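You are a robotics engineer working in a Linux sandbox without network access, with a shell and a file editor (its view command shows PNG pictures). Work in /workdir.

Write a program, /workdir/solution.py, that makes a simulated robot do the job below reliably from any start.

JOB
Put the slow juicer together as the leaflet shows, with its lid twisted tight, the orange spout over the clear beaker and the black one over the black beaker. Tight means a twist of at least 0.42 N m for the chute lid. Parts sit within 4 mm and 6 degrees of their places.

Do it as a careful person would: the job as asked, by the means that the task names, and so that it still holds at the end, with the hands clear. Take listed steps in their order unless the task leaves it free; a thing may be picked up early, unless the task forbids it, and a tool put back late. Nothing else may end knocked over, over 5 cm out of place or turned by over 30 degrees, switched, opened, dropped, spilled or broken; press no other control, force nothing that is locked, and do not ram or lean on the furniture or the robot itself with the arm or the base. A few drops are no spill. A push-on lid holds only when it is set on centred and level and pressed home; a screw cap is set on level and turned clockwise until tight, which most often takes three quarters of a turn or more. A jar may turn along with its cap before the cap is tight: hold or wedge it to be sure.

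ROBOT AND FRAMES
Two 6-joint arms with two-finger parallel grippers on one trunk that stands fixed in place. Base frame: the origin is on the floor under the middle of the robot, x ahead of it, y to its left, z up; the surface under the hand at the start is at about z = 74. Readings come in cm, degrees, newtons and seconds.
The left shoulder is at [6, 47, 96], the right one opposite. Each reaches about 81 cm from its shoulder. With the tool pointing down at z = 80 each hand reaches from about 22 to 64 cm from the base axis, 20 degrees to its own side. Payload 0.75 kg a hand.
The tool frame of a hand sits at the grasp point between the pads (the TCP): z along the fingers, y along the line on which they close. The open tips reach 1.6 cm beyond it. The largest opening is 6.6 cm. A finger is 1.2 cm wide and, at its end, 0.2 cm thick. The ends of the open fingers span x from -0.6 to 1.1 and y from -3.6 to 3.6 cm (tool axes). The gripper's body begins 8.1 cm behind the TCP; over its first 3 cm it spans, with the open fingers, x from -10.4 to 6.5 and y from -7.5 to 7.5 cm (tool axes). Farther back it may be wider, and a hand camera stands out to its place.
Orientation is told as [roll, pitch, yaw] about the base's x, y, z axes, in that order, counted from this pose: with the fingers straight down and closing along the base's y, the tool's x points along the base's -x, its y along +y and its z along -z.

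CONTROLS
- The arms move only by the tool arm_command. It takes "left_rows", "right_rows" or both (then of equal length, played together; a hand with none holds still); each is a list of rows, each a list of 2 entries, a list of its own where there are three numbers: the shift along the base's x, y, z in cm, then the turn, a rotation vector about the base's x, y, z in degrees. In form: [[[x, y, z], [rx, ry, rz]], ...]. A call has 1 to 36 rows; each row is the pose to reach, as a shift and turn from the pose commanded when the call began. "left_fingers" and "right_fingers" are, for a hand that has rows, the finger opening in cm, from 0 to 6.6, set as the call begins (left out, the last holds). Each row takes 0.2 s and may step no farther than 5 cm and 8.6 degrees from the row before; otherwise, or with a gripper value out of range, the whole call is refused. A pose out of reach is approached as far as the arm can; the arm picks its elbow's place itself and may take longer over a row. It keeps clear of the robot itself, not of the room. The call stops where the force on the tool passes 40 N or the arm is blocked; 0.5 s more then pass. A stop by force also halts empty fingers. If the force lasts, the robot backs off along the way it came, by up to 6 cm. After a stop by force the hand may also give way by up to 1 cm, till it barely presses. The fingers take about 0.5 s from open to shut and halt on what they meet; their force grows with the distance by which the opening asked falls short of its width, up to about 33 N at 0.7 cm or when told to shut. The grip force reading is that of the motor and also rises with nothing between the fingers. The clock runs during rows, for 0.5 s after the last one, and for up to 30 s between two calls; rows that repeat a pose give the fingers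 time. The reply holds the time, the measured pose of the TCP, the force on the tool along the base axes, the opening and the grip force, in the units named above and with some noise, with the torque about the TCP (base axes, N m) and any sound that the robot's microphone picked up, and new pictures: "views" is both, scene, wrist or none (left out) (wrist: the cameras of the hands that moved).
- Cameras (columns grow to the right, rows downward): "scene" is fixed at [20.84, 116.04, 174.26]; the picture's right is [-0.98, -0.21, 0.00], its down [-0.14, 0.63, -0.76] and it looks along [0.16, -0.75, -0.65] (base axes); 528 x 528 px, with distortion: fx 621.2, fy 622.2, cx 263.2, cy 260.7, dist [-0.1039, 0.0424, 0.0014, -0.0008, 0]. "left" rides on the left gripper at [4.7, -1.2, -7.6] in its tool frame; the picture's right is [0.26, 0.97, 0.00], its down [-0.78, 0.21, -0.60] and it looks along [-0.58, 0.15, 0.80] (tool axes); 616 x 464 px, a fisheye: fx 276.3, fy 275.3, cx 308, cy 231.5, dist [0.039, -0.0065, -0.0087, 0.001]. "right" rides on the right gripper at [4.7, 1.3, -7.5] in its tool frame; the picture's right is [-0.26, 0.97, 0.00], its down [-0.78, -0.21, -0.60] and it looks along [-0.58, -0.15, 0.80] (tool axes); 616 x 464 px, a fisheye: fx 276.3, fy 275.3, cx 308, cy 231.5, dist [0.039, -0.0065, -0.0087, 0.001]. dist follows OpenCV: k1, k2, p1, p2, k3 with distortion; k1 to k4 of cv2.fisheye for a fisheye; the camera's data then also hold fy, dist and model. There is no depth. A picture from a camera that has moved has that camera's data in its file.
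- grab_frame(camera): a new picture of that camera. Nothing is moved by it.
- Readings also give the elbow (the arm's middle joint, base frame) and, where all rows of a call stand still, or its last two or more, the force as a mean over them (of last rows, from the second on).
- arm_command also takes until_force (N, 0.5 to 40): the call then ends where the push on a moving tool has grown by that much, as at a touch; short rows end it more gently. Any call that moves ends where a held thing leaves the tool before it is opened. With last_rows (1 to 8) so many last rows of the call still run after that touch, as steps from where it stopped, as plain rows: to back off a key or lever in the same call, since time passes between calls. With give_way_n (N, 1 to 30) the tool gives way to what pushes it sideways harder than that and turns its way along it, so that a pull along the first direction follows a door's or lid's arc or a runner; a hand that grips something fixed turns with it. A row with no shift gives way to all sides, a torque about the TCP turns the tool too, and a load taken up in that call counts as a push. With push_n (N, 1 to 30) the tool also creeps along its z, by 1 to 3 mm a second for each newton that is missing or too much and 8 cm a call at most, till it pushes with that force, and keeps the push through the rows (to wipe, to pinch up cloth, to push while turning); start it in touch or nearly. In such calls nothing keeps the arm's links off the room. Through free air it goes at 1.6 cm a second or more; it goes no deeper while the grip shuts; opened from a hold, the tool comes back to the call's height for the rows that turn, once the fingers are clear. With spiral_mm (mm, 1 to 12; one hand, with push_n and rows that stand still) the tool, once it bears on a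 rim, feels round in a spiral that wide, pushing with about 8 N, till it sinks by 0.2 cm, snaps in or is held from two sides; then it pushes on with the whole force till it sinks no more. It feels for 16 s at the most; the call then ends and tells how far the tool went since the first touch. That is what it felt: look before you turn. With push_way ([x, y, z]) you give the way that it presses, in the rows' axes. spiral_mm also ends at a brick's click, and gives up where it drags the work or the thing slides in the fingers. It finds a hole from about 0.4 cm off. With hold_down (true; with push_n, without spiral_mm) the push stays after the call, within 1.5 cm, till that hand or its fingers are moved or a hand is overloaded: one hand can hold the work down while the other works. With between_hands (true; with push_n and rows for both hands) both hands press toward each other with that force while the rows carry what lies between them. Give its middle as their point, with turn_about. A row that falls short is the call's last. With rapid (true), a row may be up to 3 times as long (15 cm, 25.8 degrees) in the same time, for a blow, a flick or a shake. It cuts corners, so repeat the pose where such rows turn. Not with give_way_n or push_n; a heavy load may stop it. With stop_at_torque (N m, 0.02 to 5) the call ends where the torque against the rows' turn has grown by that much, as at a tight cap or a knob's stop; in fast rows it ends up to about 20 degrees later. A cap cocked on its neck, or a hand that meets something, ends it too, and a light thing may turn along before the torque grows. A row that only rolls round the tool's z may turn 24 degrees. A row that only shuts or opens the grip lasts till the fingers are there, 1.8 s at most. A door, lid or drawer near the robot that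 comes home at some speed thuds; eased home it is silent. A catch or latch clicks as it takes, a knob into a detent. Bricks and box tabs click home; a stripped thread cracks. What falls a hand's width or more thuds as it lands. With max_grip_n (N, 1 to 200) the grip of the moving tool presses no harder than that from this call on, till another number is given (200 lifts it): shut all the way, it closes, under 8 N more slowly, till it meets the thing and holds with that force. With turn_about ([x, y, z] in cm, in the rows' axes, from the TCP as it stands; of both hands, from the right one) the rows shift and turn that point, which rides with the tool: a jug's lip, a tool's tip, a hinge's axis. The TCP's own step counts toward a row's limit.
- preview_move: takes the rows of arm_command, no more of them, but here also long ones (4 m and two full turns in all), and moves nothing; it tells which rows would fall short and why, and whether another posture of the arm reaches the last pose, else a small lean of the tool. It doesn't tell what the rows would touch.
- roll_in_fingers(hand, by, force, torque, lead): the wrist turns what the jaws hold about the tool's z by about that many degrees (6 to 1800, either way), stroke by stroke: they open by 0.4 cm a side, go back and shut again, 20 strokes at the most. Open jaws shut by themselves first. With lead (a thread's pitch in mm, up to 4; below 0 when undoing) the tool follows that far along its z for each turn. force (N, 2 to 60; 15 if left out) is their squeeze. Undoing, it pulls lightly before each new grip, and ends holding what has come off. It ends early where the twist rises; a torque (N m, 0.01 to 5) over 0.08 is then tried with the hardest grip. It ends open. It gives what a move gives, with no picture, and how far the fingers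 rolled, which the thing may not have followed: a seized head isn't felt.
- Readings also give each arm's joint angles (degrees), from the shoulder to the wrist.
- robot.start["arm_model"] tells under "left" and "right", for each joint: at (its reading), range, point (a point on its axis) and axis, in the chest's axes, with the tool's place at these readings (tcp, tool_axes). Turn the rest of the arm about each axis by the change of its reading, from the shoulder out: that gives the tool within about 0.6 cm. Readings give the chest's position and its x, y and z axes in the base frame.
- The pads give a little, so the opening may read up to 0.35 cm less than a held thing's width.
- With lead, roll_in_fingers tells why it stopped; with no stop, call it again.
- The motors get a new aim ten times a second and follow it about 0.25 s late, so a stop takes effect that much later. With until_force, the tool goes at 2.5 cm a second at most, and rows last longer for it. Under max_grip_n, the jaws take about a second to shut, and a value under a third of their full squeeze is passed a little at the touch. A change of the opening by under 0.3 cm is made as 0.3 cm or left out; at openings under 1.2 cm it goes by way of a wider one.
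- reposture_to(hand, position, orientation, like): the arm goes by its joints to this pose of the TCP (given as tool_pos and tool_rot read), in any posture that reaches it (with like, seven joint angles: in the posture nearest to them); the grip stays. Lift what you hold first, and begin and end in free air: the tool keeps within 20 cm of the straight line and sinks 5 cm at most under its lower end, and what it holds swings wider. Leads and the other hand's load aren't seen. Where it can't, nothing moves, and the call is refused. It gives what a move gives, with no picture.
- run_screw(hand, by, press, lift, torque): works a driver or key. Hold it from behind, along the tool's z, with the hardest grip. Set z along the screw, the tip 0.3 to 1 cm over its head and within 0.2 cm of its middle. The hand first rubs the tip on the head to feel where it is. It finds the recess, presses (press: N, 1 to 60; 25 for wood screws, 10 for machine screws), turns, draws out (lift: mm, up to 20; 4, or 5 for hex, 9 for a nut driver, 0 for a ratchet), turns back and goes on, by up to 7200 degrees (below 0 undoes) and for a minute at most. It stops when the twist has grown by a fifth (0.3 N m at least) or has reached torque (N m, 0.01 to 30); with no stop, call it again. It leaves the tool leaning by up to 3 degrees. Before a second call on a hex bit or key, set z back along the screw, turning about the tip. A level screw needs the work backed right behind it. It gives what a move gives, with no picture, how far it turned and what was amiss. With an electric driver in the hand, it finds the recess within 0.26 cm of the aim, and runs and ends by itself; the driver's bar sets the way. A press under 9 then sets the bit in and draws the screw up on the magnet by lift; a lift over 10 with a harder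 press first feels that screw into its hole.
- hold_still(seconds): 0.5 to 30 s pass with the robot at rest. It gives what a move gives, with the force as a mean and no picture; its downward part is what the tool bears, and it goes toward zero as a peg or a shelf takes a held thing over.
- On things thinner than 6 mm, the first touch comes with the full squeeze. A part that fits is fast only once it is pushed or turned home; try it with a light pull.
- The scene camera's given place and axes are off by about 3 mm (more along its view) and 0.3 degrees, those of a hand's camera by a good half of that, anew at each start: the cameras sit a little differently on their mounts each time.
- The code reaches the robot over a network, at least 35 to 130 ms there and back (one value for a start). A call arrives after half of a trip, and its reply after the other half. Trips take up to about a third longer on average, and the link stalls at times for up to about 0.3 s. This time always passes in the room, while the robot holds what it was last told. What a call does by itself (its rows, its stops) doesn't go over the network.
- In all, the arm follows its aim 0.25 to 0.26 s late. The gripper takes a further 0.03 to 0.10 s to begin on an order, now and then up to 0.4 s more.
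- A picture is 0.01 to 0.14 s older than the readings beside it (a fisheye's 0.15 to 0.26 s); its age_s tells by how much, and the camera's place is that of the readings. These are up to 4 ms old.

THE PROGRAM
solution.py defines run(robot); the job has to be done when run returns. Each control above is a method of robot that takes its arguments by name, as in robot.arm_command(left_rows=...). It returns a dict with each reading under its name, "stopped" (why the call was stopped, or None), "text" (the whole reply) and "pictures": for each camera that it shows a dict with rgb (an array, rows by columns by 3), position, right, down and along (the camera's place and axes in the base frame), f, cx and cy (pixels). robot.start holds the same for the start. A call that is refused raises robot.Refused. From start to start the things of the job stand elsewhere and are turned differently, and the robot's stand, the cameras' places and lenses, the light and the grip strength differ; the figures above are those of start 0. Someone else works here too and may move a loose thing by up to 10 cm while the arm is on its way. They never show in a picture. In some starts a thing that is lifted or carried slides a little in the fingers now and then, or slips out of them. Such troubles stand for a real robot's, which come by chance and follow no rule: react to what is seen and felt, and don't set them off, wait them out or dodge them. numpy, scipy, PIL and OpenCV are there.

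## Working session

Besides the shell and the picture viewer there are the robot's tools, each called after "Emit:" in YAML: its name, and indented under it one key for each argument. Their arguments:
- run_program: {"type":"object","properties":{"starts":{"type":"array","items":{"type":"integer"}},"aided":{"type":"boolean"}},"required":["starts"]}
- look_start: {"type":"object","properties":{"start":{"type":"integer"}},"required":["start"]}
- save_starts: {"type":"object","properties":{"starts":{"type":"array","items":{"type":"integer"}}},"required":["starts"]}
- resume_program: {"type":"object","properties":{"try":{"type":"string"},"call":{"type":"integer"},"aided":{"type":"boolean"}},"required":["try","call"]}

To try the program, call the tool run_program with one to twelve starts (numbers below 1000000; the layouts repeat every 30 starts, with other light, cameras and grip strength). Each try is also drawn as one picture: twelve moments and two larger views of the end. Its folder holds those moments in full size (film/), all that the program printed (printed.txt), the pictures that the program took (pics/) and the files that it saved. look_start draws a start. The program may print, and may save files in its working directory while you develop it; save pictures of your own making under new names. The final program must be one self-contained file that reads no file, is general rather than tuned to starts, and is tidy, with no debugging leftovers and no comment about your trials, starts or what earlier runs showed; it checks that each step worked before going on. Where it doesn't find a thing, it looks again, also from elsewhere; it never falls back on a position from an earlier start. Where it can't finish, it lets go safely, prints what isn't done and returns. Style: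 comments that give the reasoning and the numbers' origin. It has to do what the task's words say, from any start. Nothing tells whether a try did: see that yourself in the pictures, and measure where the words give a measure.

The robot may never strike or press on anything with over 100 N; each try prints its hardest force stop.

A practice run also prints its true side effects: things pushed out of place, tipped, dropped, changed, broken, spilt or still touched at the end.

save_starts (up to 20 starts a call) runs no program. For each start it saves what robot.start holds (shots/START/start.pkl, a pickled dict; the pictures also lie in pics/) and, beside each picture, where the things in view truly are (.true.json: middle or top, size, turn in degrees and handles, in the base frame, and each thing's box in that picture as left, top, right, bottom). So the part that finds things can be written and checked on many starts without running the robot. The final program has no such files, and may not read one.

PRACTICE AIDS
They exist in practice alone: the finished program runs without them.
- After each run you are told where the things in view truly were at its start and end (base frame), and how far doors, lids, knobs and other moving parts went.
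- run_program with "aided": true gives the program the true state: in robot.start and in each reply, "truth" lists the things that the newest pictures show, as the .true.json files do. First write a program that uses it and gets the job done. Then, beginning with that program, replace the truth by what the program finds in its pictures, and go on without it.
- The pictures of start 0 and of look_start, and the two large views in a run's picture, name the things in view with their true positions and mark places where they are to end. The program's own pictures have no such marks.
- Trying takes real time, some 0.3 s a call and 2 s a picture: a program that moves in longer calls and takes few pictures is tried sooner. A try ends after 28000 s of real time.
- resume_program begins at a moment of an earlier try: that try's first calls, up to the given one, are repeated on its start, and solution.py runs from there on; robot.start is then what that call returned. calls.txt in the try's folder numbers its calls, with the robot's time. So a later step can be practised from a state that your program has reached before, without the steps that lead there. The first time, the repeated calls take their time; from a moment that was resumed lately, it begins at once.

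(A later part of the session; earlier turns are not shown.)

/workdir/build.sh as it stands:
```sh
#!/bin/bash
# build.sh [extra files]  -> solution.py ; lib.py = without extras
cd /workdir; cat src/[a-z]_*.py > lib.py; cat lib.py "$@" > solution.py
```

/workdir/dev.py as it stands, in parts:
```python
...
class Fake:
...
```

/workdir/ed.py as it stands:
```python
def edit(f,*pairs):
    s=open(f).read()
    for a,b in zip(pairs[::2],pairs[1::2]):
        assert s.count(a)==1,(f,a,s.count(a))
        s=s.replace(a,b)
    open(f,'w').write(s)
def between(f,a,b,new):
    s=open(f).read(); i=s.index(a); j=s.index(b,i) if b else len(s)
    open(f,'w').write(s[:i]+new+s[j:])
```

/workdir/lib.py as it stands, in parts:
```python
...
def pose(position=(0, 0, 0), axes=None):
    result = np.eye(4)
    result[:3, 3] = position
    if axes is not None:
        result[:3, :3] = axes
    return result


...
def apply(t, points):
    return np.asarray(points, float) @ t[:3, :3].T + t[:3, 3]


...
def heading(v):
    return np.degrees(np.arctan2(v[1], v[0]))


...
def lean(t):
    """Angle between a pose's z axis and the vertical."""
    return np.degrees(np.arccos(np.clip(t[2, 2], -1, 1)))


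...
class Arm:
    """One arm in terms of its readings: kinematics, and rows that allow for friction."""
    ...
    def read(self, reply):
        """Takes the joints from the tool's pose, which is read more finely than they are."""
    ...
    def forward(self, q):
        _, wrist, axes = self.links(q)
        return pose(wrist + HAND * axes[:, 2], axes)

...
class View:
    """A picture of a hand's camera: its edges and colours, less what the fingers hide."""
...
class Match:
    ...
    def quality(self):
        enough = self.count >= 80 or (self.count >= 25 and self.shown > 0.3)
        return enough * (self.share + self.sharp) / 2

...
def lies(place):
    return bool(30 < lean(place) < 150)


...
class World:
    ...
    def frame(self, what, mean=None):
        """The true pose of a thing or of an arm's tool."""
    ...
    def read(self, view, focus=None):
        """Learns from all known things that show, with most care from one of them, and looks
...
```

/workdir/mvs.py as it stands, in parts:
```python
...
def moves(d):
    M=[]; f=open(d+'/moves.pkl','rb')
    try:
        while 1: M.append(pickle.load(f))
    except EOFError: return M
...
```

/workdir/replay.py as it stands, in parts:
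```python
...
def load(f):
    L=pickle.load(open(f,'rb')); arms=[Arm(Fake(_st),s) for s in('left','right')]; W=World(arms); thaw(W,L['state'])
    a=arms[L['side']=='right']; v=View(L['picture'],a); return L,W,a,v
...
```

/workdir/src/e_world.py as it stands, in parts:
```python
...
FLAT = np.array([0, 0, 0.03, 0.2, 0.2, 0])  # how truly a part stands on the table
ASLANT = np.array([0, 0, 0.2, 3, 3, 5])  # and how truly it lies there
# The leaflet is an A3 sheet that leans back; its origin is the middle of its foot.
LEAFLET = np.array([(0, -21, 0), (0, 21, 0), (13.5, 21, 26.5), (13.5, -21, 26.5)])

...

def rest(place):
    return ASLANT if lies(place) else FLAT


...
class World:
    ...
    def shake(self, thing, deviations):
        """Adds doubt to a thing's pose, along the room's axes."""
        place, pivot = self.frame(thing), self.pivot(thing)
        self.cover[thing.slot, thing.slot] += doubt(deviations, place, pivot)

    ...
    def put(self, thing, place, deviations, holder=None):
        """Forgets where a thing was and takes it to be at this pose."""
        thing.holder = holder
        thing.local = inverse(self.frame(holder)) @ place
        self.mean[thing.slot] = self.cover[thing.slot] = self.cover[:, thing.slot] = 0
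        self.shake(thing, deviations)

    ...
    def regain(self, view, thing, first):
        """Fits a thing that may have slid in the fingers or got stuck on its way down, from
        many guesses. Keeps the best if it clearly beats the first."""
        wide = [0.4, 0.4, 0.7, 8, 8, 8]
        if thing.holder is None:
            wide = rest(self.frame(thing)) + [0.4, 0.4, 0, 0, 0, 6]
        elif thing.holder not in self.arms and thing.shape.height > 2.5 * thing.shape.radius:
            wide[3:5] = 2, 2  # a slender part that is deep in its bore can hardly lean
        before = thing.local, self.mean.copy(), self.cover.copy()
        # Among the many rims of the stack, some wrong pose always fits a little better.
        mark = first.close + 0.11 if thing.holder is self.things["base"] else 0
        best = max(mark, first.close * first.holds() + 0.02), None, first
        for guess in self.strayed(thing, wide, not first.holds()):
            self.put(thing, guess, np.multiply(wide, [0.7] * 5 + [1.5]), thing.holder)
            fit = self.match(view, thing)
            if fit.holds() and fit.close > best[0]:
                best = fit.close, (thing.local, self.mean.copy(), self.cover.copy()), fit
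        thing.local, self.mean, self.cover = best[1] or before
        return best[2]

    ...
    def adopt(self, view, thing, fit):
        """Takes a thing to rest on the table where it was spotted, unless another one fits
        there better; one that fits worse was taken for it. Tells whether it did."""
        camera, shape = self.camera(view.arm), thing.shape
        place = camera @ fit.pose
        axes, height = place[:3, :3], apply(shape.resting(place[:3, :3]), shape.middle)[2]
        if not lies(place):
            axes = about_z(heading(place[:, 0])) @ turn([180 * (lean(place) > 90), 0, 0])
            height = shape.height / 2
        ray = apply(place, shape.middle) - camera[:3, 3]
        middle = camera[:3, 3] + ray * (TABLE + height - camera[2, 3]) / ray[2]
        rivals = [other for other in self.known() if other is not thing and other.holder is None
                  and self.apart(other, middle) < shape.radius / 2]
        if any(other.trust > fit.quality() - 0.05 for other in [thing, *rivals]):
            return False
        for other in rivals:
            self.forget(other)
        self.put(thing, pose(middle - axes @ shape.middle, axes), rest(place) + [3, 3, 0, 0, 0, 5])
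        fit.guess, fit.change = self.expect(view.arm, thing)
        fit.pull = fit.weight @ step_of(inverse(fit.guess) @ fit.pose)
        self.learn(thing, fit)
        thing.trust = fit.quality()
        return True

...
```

```bash
cd /workdir; cut -c1-230 runs/043_start168/log.txt | head -120
```

```text
  [3] t10 look l:base96/95
  [6] t19 look l:base98/96
  [9] t23 look l:base96/96
  [12] t26 look l:base100/99
  [16] t32 look r:base97/97
  [19] t35 look r:base99/97
  [22] t39 look r:base100/98
  [25] t42 look r:base98/97
== [25] pulp beaker: left tilt 20 az 9>-79 cost 1.0 
  [29] t53 look l:pulp89/90 | rel [10.22 41.23  3.29] lean 0.0 err [-0.58  0.23 -0.06] truelean 0
  [32] t56 look l:pulp88/88 | rel [10.24 41.21  3.29] lean 0.0 err [-0.56  0.21 -0.06] truelean 0
  [37] t62 look l:pulp89/90 | rel [10.13 41.17  6.36] lean 0.2 err [-0.57  0.17  0.01] truelean 0 w5.67
  [40] t68 look l:base86/86 pulp88/90 | rel [-0.26  9.10  8.01] lean 1.0 err [-0.16  0.10 -0.04] truelean 1 w5.67
  [43] t70 look l:base84/81 pulp99/99 | rel [-0.14  9.33  6.46] lean 0.3 err [-0.14  0.03  0.01] truelean 0 w5.67
   [48] down (0, 0) 0.6(-1,0,0|3) 0.1(-0,0,-0|4) 0.0(-1,1,-5|10) 0.0(-1,1,-9|16) F [-8.80  5.00 15.90]
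  [53] t80 look l:base89/89 pulp91/95 | rel [-0.15  9.19  4.52] lean 0.5 err [-0.15  0.09 -0.03] truelean 0
   SEATED pulp beaker off [-0.04  0.01  0.03] lean 0.5 yaw -0.1 | true [58.0, 22.1, 78.5] tilt 0 yaw 160.0
== [53] juice beaker: right tilt 56 az 99>61 cost 17.0 
  [57] t92 look r:base94/78 juic88/84 | rel [ -4.31 -33.78   3.29] lean 0.0 err [ 0.49 -0.08 -0.06] truelean 0
  [60] t94 look r:base97/85 juic92/88 | rel [ -4.33 -33.72   3.30] lean 0.0 err [ 0.47 -0.02 -0.05] truelean 0
  [65] t101 look r:juic89/95 | rel [ -4.19 -33.75   6.24] lean 1.0 err [ 0.51 -0.05 -0.01] truelean 0 w5.49
  [66] STOPPED stopped in row 13 (right hand): the held thing left the tool; the commanded pose is now the measured one
  [66] NOTE heard thud
Trying again: the right hand did not get there: stopped in row 13 (right hand): the held thing left the tool; the commanded pose is now the measured one
  [67] NOTE heard thud
  [72] t114 look r:base97/97
  [75] t119 look r:base98/98 pulp92/95
  [78] t124 look r:base99/100
  [81] t128 look r:base100/99
  [85] t136 look l:base96/94 pulp90/81
  [88] t141 look l:base98/94 pulp89/88
  [91] t147 look l:base94/94 pulp93/87
  [94] t151 look l:
  [98] t159 look r:base99/98 pulp97/96
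  [101] t164 look r:base99/97
  [104] t170 look r:base98/99
  [107] t175 look r:
  [111] t183 look l:base100/96
  [114] t188 look l:base94/97 pulp88/88
  [117] t194 look l:base94/92
  [120] t200 look l:
  [123] t208 look l:base93/91 juic78/77 | rel [-0.71 -8.72  2.16] lean 19.7 err [37.69 -3.42 68.61] truelean 90
  [126] t212 look l:base97/97 pulp81/89 juic70/72 | rel [-0.64 -8.99  3.63] lean 22.6 err [37.76 -3.69 70.08] truelean 90
Trying again: the juice beaker is nowhere to be seen
  [132] t221 look l:base96/96 pulp92/81
  [135] t226 look l:base98/96 pulp88/88
  [138] t231 look l:base93/93 pulp91/89
  [141] t236 look l:
  [145] t244 look r:base98/96
  [148] t249 look r:base98/96 pulp94/95
  [151] t254 look r:base100/98
  [154] t259 look r:base100/100
  [158] t267 look l:base100/97
  [161] t272 look l:base95/96 pulp88/86
  [164] t278 look l:base98/94
  [167] t284 look l:
  [171] t292 look r:base99/96 pulp95/93
  [174] t298 look r:base98/97
  [177] t303 look r:base99/95
  [180] t309 look r:
  [184] t318 look l:base95/94 juic77/69 | rel [ 0.15 -8.65  2.33] lean 23.5 err [38.55 -3.35 68.78] truelean 90
  [187] t322 look l:base95/97 pulp78/85 juic74/74 | rel [-0.91 -8.97  3.98] lean 21.3 err [37.49 -3.67 70.43] truelean 90
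Trying again: the juice beaker is nowhere to be seen
  [193] t330 look l:base97/94 pulp90/81
  [196] t335 look l:base96/95 pulp90/90
  [199] t340 look l:base95/96 pulp91/89
  [202] t345 look l:
  [206] t353 look r:base98/95
  [209] t358 look r:base97/96 pulp94/92
  [212] t362 look r:base100/100
  [215] t367 look r:base99/99
  [219] t375 look l:base99/98
  [222] t380 look l:base97/97 pulp91/89
  [225] t386 look l:base99/93
  [228] t392 look l:
  [232] t400 look r:base99/97 pulp96/88
  [235] t405 look r:base98/98
  [238] t410 look r:base99/97
  [241] t416 look r:
  [245] t425 look l:base93/91 juic81/70 | rel [-0.69 -8.62  2.29] lean 18.5 err [37.71 -3.32 68.74] truelean 90
  [248] t430 look l:base96/96 pulp84/89 juic76/73 | rel [-0.89 -8.91  3.83] lean 18.2 err [37.51 -3.61 70.28] truelean 90
Trying again: the juice beaker is nowhere to be seen
  [254] t438 look l:base97/95 pulp93/85
  [257] t443 look l:base97/95 pulp91/93
  [260] t448 look l:base93/95 pulp88/89
  [263] t453 look l:
  [267] t461 look r:base100/96 pulp100/91
  [270] t466 look r:base98/97 pulp97/97
  [273] t471 look r:base100/99
  [276] t476 look r:base100/99
  [280] t484 look l:base100/96
  [283] t489 look l:base98/96 pulp90/88
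  [286] t495 look l:base99/95
  [289] t501 look l:
  [293] t509 look r:base99/96 pulp99/94
  [296] t514 look r:base99/96
  [299] t519 look r:base96/97
  [302] t525 look r:
  [306] t534 look l:base94/92 juic87/80 | rel [-0.43 -8.43  3.02] lean 26.0 err [37.97 -3.13 69.47] truelean 90
   NOT SEATED juice beaker off [-0.73 -0.55 -1.46] lean 26.0 yaw 17.1 | true [19.6, 7.7, 7.5] tilt 90 yaw -170.0
== no leg for juice beaker [[-0.09  0.43  0.90]
 [57.80  3.97 74.08]]
Trying again: no hand can bring the juice beaker to its place
   NOT SEATED juice beaker off [-0.73 -0.55 -1.46] lean 26.0 yaw 17.1 | true [19.6, 7.7, 7.5] tilt 90 yaw -170.0
== no leg for juice beaker [[-0.09  0.43  0.90]
 [57.80  3.97 74.08]]
Trying again: no hand can bring the juice beaker to its place
   NOT SEATED juice beaker off [-0.73 -0.55 -1.46] lean 26.0 yaw 17.1 | true [19.6, 7.7, 7.5] tilt 90 yaw -170.0
== no leg for juice beaker [[-0.09  0.43  0.90]
 [57.80  3.97 74.08]]
Trying again: no hand can bring the juice beaker to its place
   NOT SEATED juice beaker off [-0.73 -0.55 -1.46] lean 26.0 yaw 17.1 | true [19.6, 7.7, 7.5] tilt 90 yaw -170.0
== no leg for juice beaker [[-0.09  0.43  0.90]
 [57.80  3.97 74.08]]
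Trying again: no hand can bring the juice beaker to its place
   NOT SEATED juice beaker off [-0.73 -0.55 -1.46] lean 26.0 yaw 17.1 | true [19.6, 7.7, 7.5] tilt 90 yaw -170.0
== no leg for juice beaker [[-0.09  0.43  0.90]
 [57.80  3.97 74.08]]
Trying again: no hand can bring the juice beaker to its place
   NOT SEATED juice beaker off [-0.73 -0.55 -1.46] lean 26.0 yaw 17.1 | true [19.6, 7.7, 7.5] tilt 90 yaw -170.0
```

View /workdir/runs/043_start168/film.png

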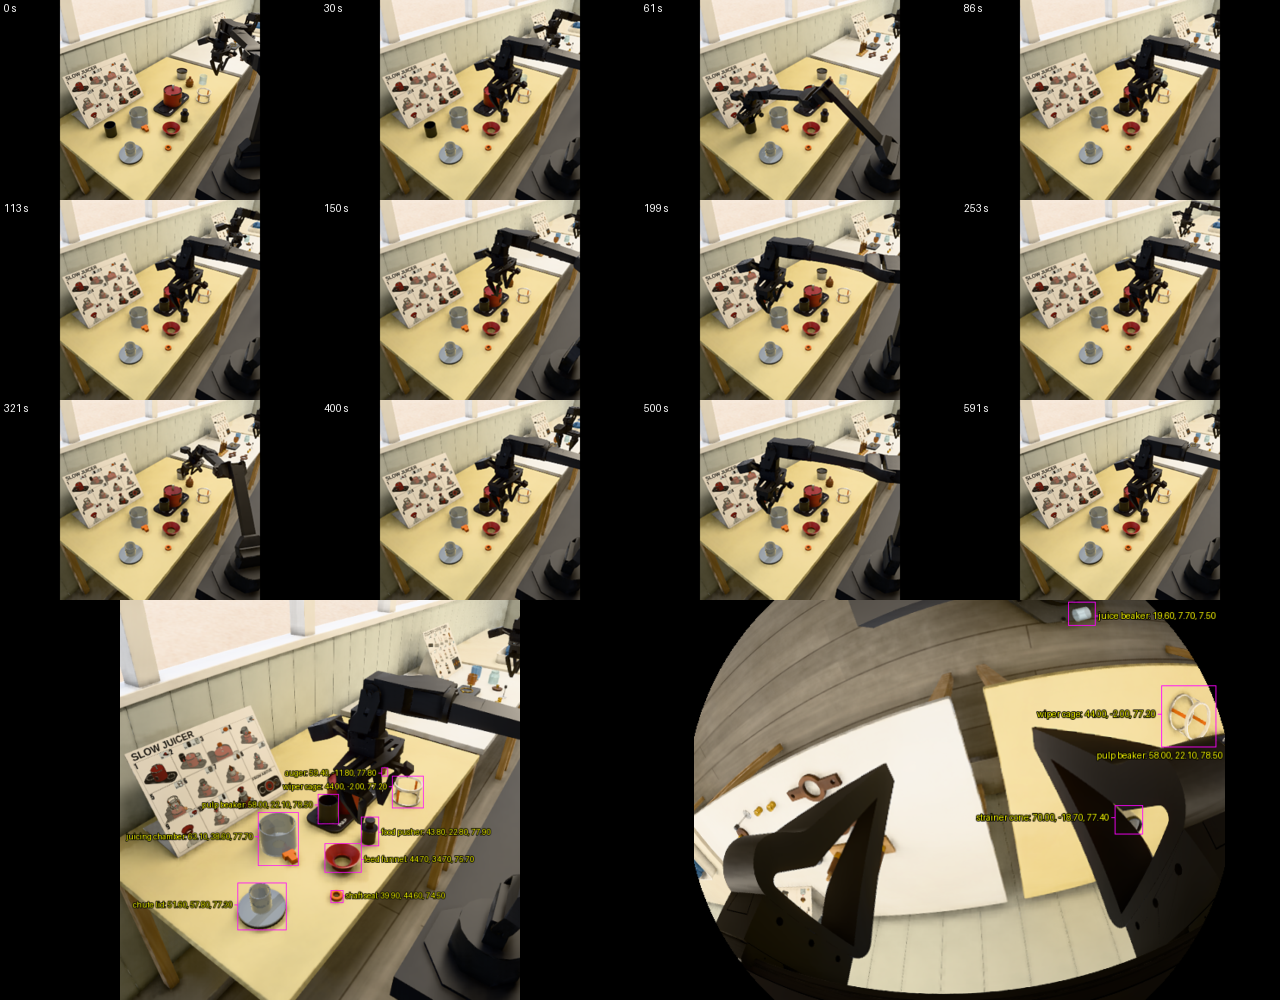

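```bash
cd /workdir; awk '/== .*cage/{f=1} /== .*strainer/{f=0} f' runs/043_start164/log.txt | grep -v "look .:$" | cut -c1-190 | grep -v "look .:base[0-9/]* \?\(pulp\|juic\|cham\|seal\|[0-9/ ]\)*$" | head -90; tail -12 runs/043_start192/log.txt | cut -c1-200
```

```text
== [167] cage: right tilt 30 az -59>40 cost 1.0 
  [171] t250 look r:juic90/82 cage81/79 | rel [ -9.12 -21.98   3.21] lean 0.2 err [ 0.28 -0.08 -0.04] truelean 0
  [174] t254 look r:cage75/79 | rel [ -9.10 -21.98   3.21] lean 0.2 err [ 0.30 -0.08 -0.04] truelean 0
  [179] t259 look r:cage75/71 | rel [ -8.95 -22.42   6.33] lean 0.9 err [ 0.25 -0.02 -0.02] truelean 1 w0.29
  [180] STOPPED stopped in row 8 (right hand): the held thing left the tool; the commanded pose is now the measured one
  [180] NOTE heard thud
Trying again: the right hand did not get there: stopped in row 8 (right hand): the held thing left the tool; the commanded pose is now the measured one
  [186] t272 look r:base89/87 cham88/90 pulp72/63 juic82/78 cage93/91 | rel [ -5.07 -22.79   3.20] lean 0.0 err [ 0.13 -0.09 -0.05] truelean 0
== [186] cage: right tilt 20 az -39>80 cost 1.6 
  [189] t278 look r:juic86/82 cage79/83 | rel [ -4.92 -22.83   3.20] lean 0.0 err [ 0.28 -0.13 -0.05] truelean 0
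  [192] t281 look r:juic83/90 cage78/77 | rel [ -4.86 -22.79   3.20] lean 0.1 err [ 0.34 -0.09 -0.05] truelean 0
  [197] t287 look r:juic84/81 cage74/76 | rel [ -4.66 -23.15   6.10] lean 1.0 err [ 0.34 -0.15 -0.15] truelean 0 w0.26
  [198] STOPPED stopped in row 5 (right hand): the held thing left the tool; the commanded pose is now the measured one
Trying again: the right hand did not get there: stopped in row 5 (right hand): the held thing left the tool; the commanded pose is now the measured one
  [230] t337 look r:base85/79 cham86/81 pulp93/80 juic92/80 cage91/94 | rel [ -2.18 -17.52   3.20] lean 0.2 err [ 0.72  0.38 -0.65] truelean 8
== [230] cage: right tilt 38 az 108>50 cost 1.7 
  [233] t343 look r:base89/84 cham89/81 juic86/85 cage87/86 | rel [ -2.88 -17.16   3.24] lean 0.6 err [ 0.02  0.74 -0.61] truelean 8
  [236] t347 look r:base82/73 cham88/85 juic94/88 | rel [ -2.89 -17.16   3.24] lean 0.6 err [ 0.01  0.74 -0.61] truelean 8
Trying again: the cage is not where it was
  [281] t417 look l:base87/85 cham82/79 pulp84/87 juic96/74 cage86/77 | rel [ -2.41 -18.74   3.20] lean 0.0 err [ 0.49 -0.84 -0.65] truelean 8
== [281] cage: right tilt 30 az 109>50 cost 1.9 
  [285] t427 look r:base91/87 cham91/87 juic92/90 | rel [ -2.41 -18.75   3.20] lean 0.0 err [ 0.49 -0.85 -0.65] truelean 8
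Trying again: the cage is not where it was
  [330] t497 look l:base89/86 cham86/78 pulp91/83 juic94/70 cage91/73 | rel [ -2.40 -18.70   3.20] lean 0.0 err [ 0.50 -0.80 -0.65] truelean 8
== [330] cage: right tilt 20 az 90>20 cost 2.5 
  [334] t507 look r:base93/89 cham92/81 juic95/89 | rel [ -2.40 -18.70   3.19] lean 0.0 err [ 0.50 -0.80 -0.66] truelean 8
Trying again: the cage is not where it was
  [379] t577 look l:base88/85 cham85/81 pulp92/89 juic85/72 cage89/80 | rel [ -2.47 -18.28   3.19] lean 0.1 err [ 0.43 -0.38 -0.66] truelean 8
== [379] cage: right tilt 38 az 109>50 cost 2.7 
  [383] t587 look r:base86/81 cham89/83 juic89/86 | rel [ -2.47 -18.28   3.19] lean 0.1 err [ 0.43 -0.38 -0.66] truelean 8
Trying again: the cage is not where it was
  [415] t636 look r:base84/82 cham85/81 pulp91/79 juic91/82 cage96/94 | rel [ -2.21 -17.55   3.19] lean 0.2 err [ 0.69  0.35 -0.66] truelean 8
== [415] cage: right tilt 45 az 117>80 cost 2.8 
  [418] t642 look r:base86/78 cham87/81 juic85/79 cage88/85 | rel [ -3.10 -17.08   3.24] lean 0.6 err [-0.20  0.82 -0.61] truelean 8
  [421] t646 look r:base81/79 cham85/86 juic90/85 | rel [ -3.08 -17.07   3.24] lean 0.6 err [-0.18  0.83 -0.61] truelean 8
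Trying again: the cage is not where it was
  [427] t657 look r:base89/86 cham88/87 pulp77/70 juic81/81 cage87/89 | rel [ -2.52 -17.71   3.21] lean 0.2 err [ 0.38  0.19 -0.64] truelean 8
== [427] cage: right tilt 45 az 120>80 cost 3.8 
  [430] t663 look r:base85/76 cham88/84 juic86/82 cage86/84 | rel [ -3.09 -17.08   3.25] lean 0.6 err [-0.19  0.82 -0.60] truelean 8
  [433] t667 look r:base81/77 cham91/89 juic91/87 | rel [ -3.08 -17.08   3.25] lean 0.6 err [-0.18  0.82 -0.60] truelean 8
Trying again: the cage is not where it was
  [478] t736 look l:base86/86 cham85/83 pulp90/86 juic94/72 cage87/79 | rel [ -2.54 -18.25   3.21] lean 0.1 err [ 0.36 -0.35 -0.64] truelean 8
== [478] cage: right tilt 51 az -60>90 cost 4.0 
  [482] t746 look r:juic90/90 cage81/79 | rel [ -2.24 -18.09   3.23] lean 0.6 err [ 0.66 -0.19 -0.62] truelean 8
  [485] t750 look r:cage80/75 | rel [ -1.99 -18.10   3.25] lean 0.6 err [ 0.91 -0.20 -0.60] truelean 8
  [490] t757 look r:cage73/75 | rel [ -1.91 -17.92   6.46] lean 6.6 err [ 0.69 -0.22 -0.49] truelean 8 w0.29
  [494] t769 look r:cham83/85 cage74/73 | rel [-5.98 -7.01 23.86] lean 1.9 err [ 0.12 -0.01 -0.09] truelean 3 w0.29
  [497] t773 look r:cage76/75 | rel [-0.25  0.11 21.65] lean 0.6 err [-0.05  0.01 -0.30] truelean 1 w0.29
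   [509] down (0, 0) 7.4(-0,1,-1|1) 6.9(-0,-0,-2|2) 6.3(-0,-0,-1|3) 5.5(1,1,1|0) 4.9(1,1,2|1) 4.8(-2,-1,-2|4) 3.7(-1,1,3|2) 3.6(0,1,-2|3) 3.0(0,-0,-1|4) 2.6(-1,-1,-3|3) 2.1(0,0,1|2) F [-2.40
  [519] t796 look r:cham92/89 cage99/97 | rel [-0.08 -0.04 13.07] lean 0.3 err [-0.08  0.16 -0.08] truelean 0
   SEATED cage off [ 0.01 -0.04 -0.02] lean 0.2 yaw -121.5 | true [48.0, -2.2, 87.1] tilt 0 yaw 55.0
  [420] t566 look r:base94/94 cham100/97 lid85/86 funn96/96 | rel [ 0.10 -0.03 23.18] lean 0.2 err [-0.10 -0.13 -0.17] truelean 0
   SEATED funnel off [-0.09  0.02  0.02] lean 0.1 yaw -13.3 | true [48.2, -6.9, 97.3] tilt 0 yaw 138.0
== [420] pusher: right tilt 30 az -69>39 cost 1.2 
  [423] t573 look r:push86/85 | rel [-19.34 -20.52   3.84] lean 0.0 err [-0.14  0.08 -0.11] truelean 0
  [426] t576 look r:push86/79 | rel [-19.33 -20.50   3.84] lean 0.0 err [-0.13  0.10 -0.11] truelean 0
  [431] t581 look r:push84/80 | rel [-19.48 -20.54   6.87] lean 0.7 err [-0.08  0.16 -0.08] truelean 0 w2.62
  [434] t587 look r:base85/84 lid90/88 funn97/96 pulp68/62 juic64/62 push82/76 | rel [-8.67  5.59 31.87] lean 0.1 err [-0.07 -0.11 -0.08] truelean 1 w2.62
  [437] t591 look r:funn98/95 push81/73 | rel [ 0.15 -0.26 30.54] lean 0.7 err [-0.05 -0.16 -0.21] truelean 1 w2.62
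   [457] down (0, 0) 6.4(-1,-1,-1|4) 6.0(-1,-0,-3|3) 4.9(-0,1,3|4) 4.8(-1,1,-1|1) 4.2(-1,1,-1|2) 3.5(-0,0,0|3) 3.0(-0,0,0|2) 2.6(-1,-0,-1|4) 1.8(-0,-0,1|3) 1.3(-0,0,1|3) 1.0(-1,-1,-2|4) 0.3(0,0,-0|3) 
  [462] t612 look r:lid90/87 funn95/97 pulp84/81 push92/91 | rel [ 0.05 -0.10 22.11] lean 0.6 err [ 0.05 -0.00 -0.34] truelean 0
   SEATED pusher off [ 0.01 -0.05 -0.00] lean 0.6 yaw -159.4 | true [48.0, -7.1, 96.4] tilt 0 yaw -77.0
END calls 463 t 616
```

```bash
cd /workdir; export OMP_NUM_THREADS=1; tail -8 runs/043_start168/log.txt | cut -c1-200; tail -8 runs/043_start168/calls.txt | cut -c1-200; cat > t27.py <<'E'
from replay import *
d='runs/'+sys.argv[1]; f=open(d+'/moves.pkl','rb'); M=[]
while True:
    try: M.append(pickle.load(f))
    except EOFError: break
a={s:Arm(Fake(_st),s) for s in('left','right')} if '_st' in dir() else {s:Arm(Fake(pickle.load(open('shots/0/start.pkl','rb'))),s) for s in('left','right')}
for m in M:
    if str(m['n']) in sys.argv[2:]:
        A=a[m['side']]; print(m['n'],m['side'],m['stopped'])
        for q in [m['q0'],*m['path']]: t=A.forward(q); print('  ',t[:3,3].round(1),round(180-lean(t)),round(heading(t[:,2])))
        print('  end',A.forward(m['q'])[:3,3].round(1))
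E
python t27.py 043_start168 66 328 327
```

```text
 [57.80  3.97 74.08]]
Trying again: no hand can bring the juice beaker to its place
   NOT SEATED juice beaker off [-0.73 -0.55 -1.46] lean 26.0 yaw 17.1 | true [19.6, 7.7, 7.5] tilt 90 yaw -170.0
== no leg for juice beaker [[-0.09  0.43  0.90]
 [57.80  3.97 74.08]]
Trying again: no hand can bring the juice beaker to its place
Stopped: the juice beaker is not in its place. Not done: juice beaker, seal, chamber, cage, strainer, auger, lid, funnel, pusher.
END calls 328 t 591
321 575.1 s arm_command
322 580.9 s hold_still
323 581.9 s arm_command
324 583.4 s arm_command
325 585.0 s hold_still
326 585.7 s arm_command
327 587.3 s arm_command
328 590.9 s arm_command
66 right stopped in row 13 (right hand): the held thing left the tool; the commanded pose is now the measured one
   [ 52.70 -19.90  82.10] 55 102
   [ 52.30 -20.20  83.30] 55 102
   [ 51.20 -20.90  86.00] 55 102
   [ 49.80 -21.70  88.60] 55 102
   [ 48.20 -22.60  91.10] 55 102
   [ 48.40 -21.20  91.40] 53 99
   [ 49.70 -18.60  90.70] 50 95
   [ 50.90 -15.80  90.20] 49 89
   [ 51.90 -12.90  90.00] 48 84
   [52.70 -9.90 90.00] 48 78
   [53.20 -6.90 90.30] 49 72
   [53.50 -3.90 90.80] 51 67
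   [53.40 -1.00 91.50] 54 63
   [54.10  1.30 90.90] 56 61
   [55.50  2.70 88.70] 56 61
   [56.70  4.00 86.20] 56 61
   [57.30  4.60 84.60] 56 61
   [57.50  4.80 84.00] 56 61
  end [53.90  1.20 91.10]
327 left None
   [ 52.50  15.20 109.50] 27 -62
   [ 52.30  15.40 110.20] 27 -62
   [ 52.20  15.70 110.80] 27 -62
   [ 52.10  16.00 111.40] 27 -62
   [ 52.00  16.20 112.10] 27 -62
   [ 51.90  16.30 112.20] 27 -62
  end [ 51.90  16.30 112.00]
328 left None
   [ 51.90  16.30 112.00] 27 -62
   [ 51.90  17.60 112.20] 26 -61
   [ 51.60  20.80 112.50] 24 -58
   [ 51.10  23.90 112.70] 22 -55
   [ 50.30  27.00 112.80] 20 -53
   [ 49.20  30.00 112.80] 18 -50
   [ 47.90  32.90 112.70] 17 -47
   [ 46.40  35.70 112.50] 15 -43
   [ 44.60  38.30 112.20] 13 -40
   [ 42.60  40.80 111.80] 11 -37
   [ 40.40  43.00 111.20] 9 -33
   [ 38.00  45.10 110.60] 7 -29
   [ 35.50  46.90 109.80] 5 -23
   [ 32.90  48.50 108.90] 3 -15
   [ 31.30  49.40 108.30] 2 -4
   [ 30.60  49.70 108.00] 2 4
  end [ 30.80  49.70 107.80]
```

```bash
cd /workdir; export OMP_NUM_THREADS=1; grep -h -B3 "left the tool; the comm" runs/0{33,34,35,36,37,38,39,40,41,42,43}_start*/log.txt 2>/dev/null | grep -c STOPPED; cat slip.py | head -40; ls runs | grep -c start
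```

```text
14
from replay import *
from replay import _st
for d in sys.argv[1:]:
    f=open(d+'/moves.pkl','rb')
    while True:
        try: m=pickle.load(f)
        except EOFError: break
        if m['stopped'] and 'left the tool' in str(m['stopped']):
            a=Arm(Fake(_st),m['side']); print(d,m['n'],m['stopped'][:30],'start',a.forward(m['q0'])[:3,3],'end',a.forward(m['q'])[:3,3]); print(np.array([a.forward(q)[:3,3] for q in m['path'][:9]]).T)
204
```

```bash
cd /workdir; export OMP_NUM_THREADS=1; cat > t28.py <<'E'
from replay import *
import re
TN={'juice beaker':'juice beaker','pulp beaker':'pulp beaker','seal':'shaft seal','chamber':'juicing chamber','cage':'wiper cage','strainer':'strainer cone','auger':'auger','funnel':'feed funnel','pusher':'food pusher','lid':'chute lid','base':'slow juicer base'}
for d in sorted(sum([glob.glob('runs/%s*'%r) for r in sys.argv[1:]],[])):
    try: txt=open(d+'/log.txt').read()
    except: continue
    if 'left the tool' not in txt and 'not show' not in txt: continue
    for f in sorted(glob.glob(d+'/look*.pkl')):
        L=pickle.load(open(f,'rb')); n=L.get('asked')
        if not n or n not in L['state'].get('fell',()) or L['state']['things'][n][0] is not None or L['state']['things'][n][1] is None or TN[n] not in L['truth']: continue
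        L,W,a,v=load(f); th=W.things[n]
        if lies(W.frame(th)): continue
        fits=W.read(v,th); t=L['truth'][TN[n]]
        if th.local is None: print(d[5:],f[-7:-4],n,'forgot'); continue
        print(d[5:],f[-7:-4],n,'q%.2f'%fits[th].quality() if th in fits else 'MISS ','lean %.1f true %d'%(lean(W.frame(th)),t['tilt']),'dz %.2f'%(apply(W.frame(th),th.shape.middle)[2]-t['centre'][2]),'xy',(apply(W.frame(th),th.shape.middle)-t['centre'])[:2].round(2),flush=True)
E
./build.sh; python t28.py 03 04 > v/prop0.txt; cat v/prop0.txt
```

```text
033_start122 156 seal q0.99 lean 0.0 true 0 dz -0.02 xy [-0.88  0.22]
033_start122 159 seal q0.99 lean 0.0 true 0 dz -0.02 xy [-0.90  0.18]
039_start131 224 strainer q0.84 lean 0.0 true 0 dz -0.04 xy [ 0.60 -0.87]
039_start131 227 strainer q0.85 lean 0.0 true 0 dz -0.04 xy [ 0.54 -0.83]
041_start144 335 lid q0.92 lean 0.0 true 0 dz -0.05 xy [ 0.54 -0.55]
041_start144 338 lid q0.88 lean 0.0 true 0 dz -0.05 xy [ 0.54 -0.57]
041_start145 204 cage q0.78 lean 0.2 true 0 dz -0.02 xy [0.61 0.26]
041_start145 207 cage q0.79 lean 0.5 true 0 dz 0.03 xy [ 0.73 -0.04]
041_start145 381 lid q0.93 lean 0.0 true 0 dz -0.06 xy [-0.48  0.49]
041_start145 384 lid q0.90 lean 0.0 true 0 dz -0.06 xy [-0.48  0.53]
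041_start146 285 auger q0.91 lean 0.0 true 0 dz 0.01 xy [-0.13 -0.04]
041_start146 288 auger q0.94 lean 0.2 true 0 dz 0.00 xy [-0.11  0.15]
042_start150 143 chamber q0.90 lean 0.0 true 0 dz -0.00 xy [-0.44 -0.08]
042_start150 146 chamber q0.91 lean 0.0 true 0 dz -0.00 xy [-0.43 -0.05]
043_start164 189 cage q0.82 lean 0.0 true 0 dz -0.04 xy [0.75 0.27]
043_start164 192 cage q0.81 lean 0.1 true 0 dz -0.04 xy [0.84 0.34]
043_start164 233 cage q0.86 lean 0.6 true 8 dz -0.61 xy [0.42 1.11]
043_start164 236 cage q0.87 lean 0.8 true 8 dz -0.58 xy [0.27 1.12]
043_start164 285 cage MISS  lean 0.0 true 8 dz -0.64 xy [ 0.84 -0.45]
043_start164 334 cage MISS  lean 0.0 true 8 dz -0.64 xy [ 0.84 -0.39]
043_start164 383 cage q0.80 lean 0.5 true 8 dz -0.61 xy [0.21 1.07]
043_start164 418 cage q0.85 lean 0.6 true 8 dz -0.60 xy [0.14 1.22]
043_start164 421 cage MISS  lean 0.6 true 8 dz -0.60 xy [0.15 1.24]
043_start164 430 cage q0.83 lean 0.6 true 8 dz -0.60 xy [0.17 1.19]
043_start164 433 cage MISS  lean 0.6 true 8 dz -0.60 xy [0.13 1.22]
043_start164 482 cage q0.75 lean 0.5 true 8 dz -0.62 xy [1.26 0.05]
043_start164 485 cage q0.77 lean 0.6 true 8 dz -0.61 xy [1.22 0.17]
```

```bash
cd /workdir; export OMP_NUM_THREADS=1; cat > t29.py <<'E'
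from replay import *
TN={'juice beaker':'juice beaker','pulp beaker':'pulp beaker','seal':'shaft seal','chamber':'juicing chamber','cage':'wiper cage','strainer':'strainer cone','auger':'auger','funnel':'feed funnel','pusher':'food pusher','lid':'chute lid','base':'slow juicer base'}
# replays from the look in which a fallen thing was found, through the looks before its grasp
for d in sorted(sum([glob.glob('runs/%s*'%r) for r in sys.argv[1:]],[])):
    try: txt=open(d+'/log.txt').read()
    except: continue
    if 'left the tool' not in txt: continue
    fs=sorted(glob.glob(d+'/look*.pkl')); Ls=[pickle.load(open(f,'rb')) for f in fs]
    for i,L in enumerate(Ls[:-1]):
        n=L.get('asked')
        if not n or n not in L['state'].get('fell',()): continue
        if not(L['state']['things'][n][1] is None and Ls[i+1]['state']['things'][n][1] is not None and Ls[i+1]['state']['things'][n][0] is None): continue
        _,W,a,v=load(fs[i]); th=W.things[n]; out='%s %s %s:'%(d[5:],fs[i][-7:-4],n)
        for j in range(i,min(i+3,len(Ls))):
            M=Ls[j]
            if j>i:
                if M.get('asked')!=n or M['state']['things'][n][0] is not None or M['state']['things'][n][1] is None or th.local is None: break
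                for A in W.arms: A.q,A.width=M['state']['q'][A.side][:2]
                a=W.arms[M['side']=='right']; v=View(M['picture'],a); W.shake(th,[.25,.25,0,0,0,1.5])
            fits=W.read(v,th); t=M['truth'].get(TN[n])
            if th.local is None or t is None: out+=' | none'; continue
            out+=' | %s l%.1f/%d dz%.2f'%('q%.2f'%fits[th].quality() if th in fits else 'MISS',lean(W.frame(th)),t['tilt'],apply(W.frame(th),th.shape.middle)[2]-t['centre'][2])
            if j>i: out+=' %s'%(apply(W.frame(th),th.shape.middle)-t['centre'])[:2].round(2)
        print(out,flush=True)
E
python t29.py 03 04 > v/p_old.txt; python - <<'E'
from ed import *
edit('src/e_world.py','''ASLANT = np.array([0, 0, 0.2, 3, 3, 5])  # and how truly it lies there
''','''ASLANT = np.array([0, 0, 0.2, 3, 3, 5])  # and how truly it lies there
PROPPED = np.array([0, 0, 0.3, 4, 4, 0])  # after a fall it may stand with one side on the tray
''','''def rest(place):
    return ASLANT if lies(place) else FLAT
''','''def rest(place, fell=False):
    return ASLANT if lies(place) else PROPPED if fell else FLAT
''','wide = rest(self.frame(thing)) + [','wide = rest(self.frame(thing), thing.fell) + [',
'''        self.put(thing, pose(middle - axes @ shape.middle, axes), rest(place) + [3, 3, 0, 0, 0, 5])
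''','''        self.put(thing, pose(middle - axes @ shape.middle, axes),
                 rest(place, thing.fell) + [3, 3, 0, 0, 0, 5])
''')
E
./build.sh; python t29.py 03 04 > v/p_new.txt; paste -d'\n' v/p_old.txt v/p_new.txt | cut -c1-175
```

```text
033_start122 153 seal: | q0.98 l0.0/0 dz-0.02 | q0.99 l0.0/0 dz-0.02 [-0.88  0.23] | q0.99 l0.0/0 dz-0.02 [-0.89  0.19]
033_start122 153 seal: | q0.98 l0.4/0 dz-0.02 | q0.99 l1.2/0 dz0.00 [-0.87  0.24] | q0.99 l0.9/0 dz-0.00 [-0.88  0.21]
039_start127 425 pusher: | q0.90 l82.0/85 dz0.06 | q0.89 l82.0/85 dz-0.04 [0.06 0.25] | q0.92 l82.2/85 dz-0.10 [0.04 0.27]
039_start127 425 pusher: | q0.90 l82.0/85 dz0.06 | q0.89 l82.0/85 dz-0.04 [0.06 0.25] | q0.92 l82.2/85 dz-0.10 [0.04 0.27]
039_start131 221 strainer: | q0.83 l0.0/0 dz-0.04 | q0.84 l0.2/0 dz-0.05 [ 0.47 -0.46] | q0.85 l0.1/0 dz-0.05 [ 0.43 -0.44]
039_start131 221 strainer: | q0.83 l1.2/0 dz-0.14 | q0.85 l1.0/0 dz-0.12 [ 0.62 -0.88] | q0.86 l0.4/0 dz-0.01 [ 0.34 -0.64]
041_start144 332 lid: | q0.91 l0.0/0 dz-0.05 | q0.93 l0.0/0 dz-0.05 [ 0.56 -0.54] | q0.87 l0.0/0 dz-0.05 [ 0.56 -0.55]
041_start144 332 lid: | q0.91 l1.0/0 dz-0.04 | q0.94 l0.3/0 dz-0.03 [ 0.56 -0.51] | q0.88 l0.2/0 dz-0.02 [ 0.56 -0.53]
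041_start145 200 cage: | q0.89 l0.1/0 dz-0.04 | q0.78 l0.2/0 dz-0.02 [0.61 0.26] | q0.79 l0.5/0 dz0.03 [ 0.73 -0.04]
041_start145 200 cage: | q0.89 l2.3/0 dz-0.09 | q0.80 l0.8/0 dz0.02 [0.40 0.10] | q0.77 l1.4/0 dz0.14 [ 0.39 -0.19]
041_start145 378 lid: | q0.94 l0.0/0 dz-0.06 | q0.93 l0.0/0 dz-0.06 [-0.48  0.49] | q0.90 l0.0/0 dz-0.06 [-0.48  0.53]
041_start145 378 lid: | q0.94 l1.1/0 dz-0.11 | q0.94 l0.3/0 dz-0.16 [-0.50  0.48] | q0.90 l0.4/0 dz-0.18 [-0.51  0.51]
041_start146 281 auger: | q0.89 l0.0/0 dz0.01 | q0.91 l0.0/0 dz0.01 [-0.13 -0.04] | q0.92 l0.0/0 dz0.01 [-0.10 -0.02]
041_start146 281 auger: | q0.89 l0.4/0 dz0.01 | q0.91 l0.8/0 dz0.03 [-0.13 -0.03] | q0.90 l1.2/0 dz0.07 [-0.12 -0.02]
042_start150 140 chamber: | q0.85 l0.0/0 dz-0.00 | q0.90 l0.0/0 dz-0.00 [-0.43 -0.07] | q0.91 l0.0/0 dz-0.00 [-0.43 -0.05]
042_start150 140 chamber: | q0.85 l0.3/0 dz0.04 | q0.90 l0.1/0 dz0.05 [-0.44 -0.09] | q0.91 l0.1/0 dz0.06 [-0.43 -0.07]
043_start164 186 cage: | q0.92 l0.0/0 dz-0.03 | q0.82 l0.1/0 dz0.02 [0.66 0.16] | q0.76 l0.1/0 dz0.01 [0.72 0.23]
043_start164 186 cage: | q0.92 l1.7/0 dz-0.02 | q0.82 l1.2/0 dz-0.21 [0.49 0.17] | q0.78 l1.6/0 dz-0.26 [0.65 0.18]
043_start164 230 cage: | q0.95 l0.2/8 dz-0.63 | q0.87 l0.6/8 dz-0.61 [0.42 1.11] | q0.87 l0.8/8 dz-0.58 [0.27 1.12]
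043_start164 230 cage: | q0.95 l7.2/8 dz-0.46 | q0.86 l8.3/8 dz-0.10 [0.66 0.35] | q0.87 l8.4/8 dz-0.08 [0.51 0.39]
043_start164 281 cage: | q0.85 l0.0/8 dz-0.64 | MISS l0.0/8 dz-0.64 [ 0.83 -0.45]
043_start164 281 cage: | q0.85 l3.1/8 dz-0.81 | q0.73 l4.2/8 dz-0.26 [0.48 0.24]
043_start164 330 cage: | q0.82 l0.0/8 dz-0.64 | MISS l0.0/8 dz-0.64 [ 0.84 -0.39]
043_start164 330 cage: | q0.82 l3.4/8 dz-0.79 | q0.72 l9.3/8 dz-0.37 [0.64 0.38]
043_start164 379 cage: | q0.83 l0.1/8 dz-0.64 | q0.80 l0.5/8 dz-0.61 [0.28 1.13]
043_start164 379 cage: | q0.83 l3.9/8 dz-0.76 | q0.82 l7.0/8 dz-0.12 [0.52 0.36]
043_start164 415 cage: | q0.95 l0.2/8 dz-0.63 | q0.84 l0.6/8 dz-0.60 [0.18 1.18] | MISS l0.6/8 dz-0.60 [0.20 1.18]
043_start164 415 cage: | q0.95 l6.9/8 dz-0.47 | q0.86 l8.2/8 dz-0.04 [0.54 0.39] | q0.81 l8.3/8 dz-0.05 [0.42 0.43]
043_start164 427 cage: | none
043_start164 427 cage: | none
043_start164 478 cage: | q0.84 l0.1/8 dz-0.64 | q0.82 l0.6/8 dz-0.61 [1.20 0.29] | q0.77 l0.6/8 dz-0.61 [1.27 0.14]
043_start164 478 cage: | q0.84 l6.0/8 dz-0.72 | q0.77 l6.3/8 dz-0.33 [0.95 0.05] | q0.77 l7.0/8 dz-0.09 [0.77 0.11]
```

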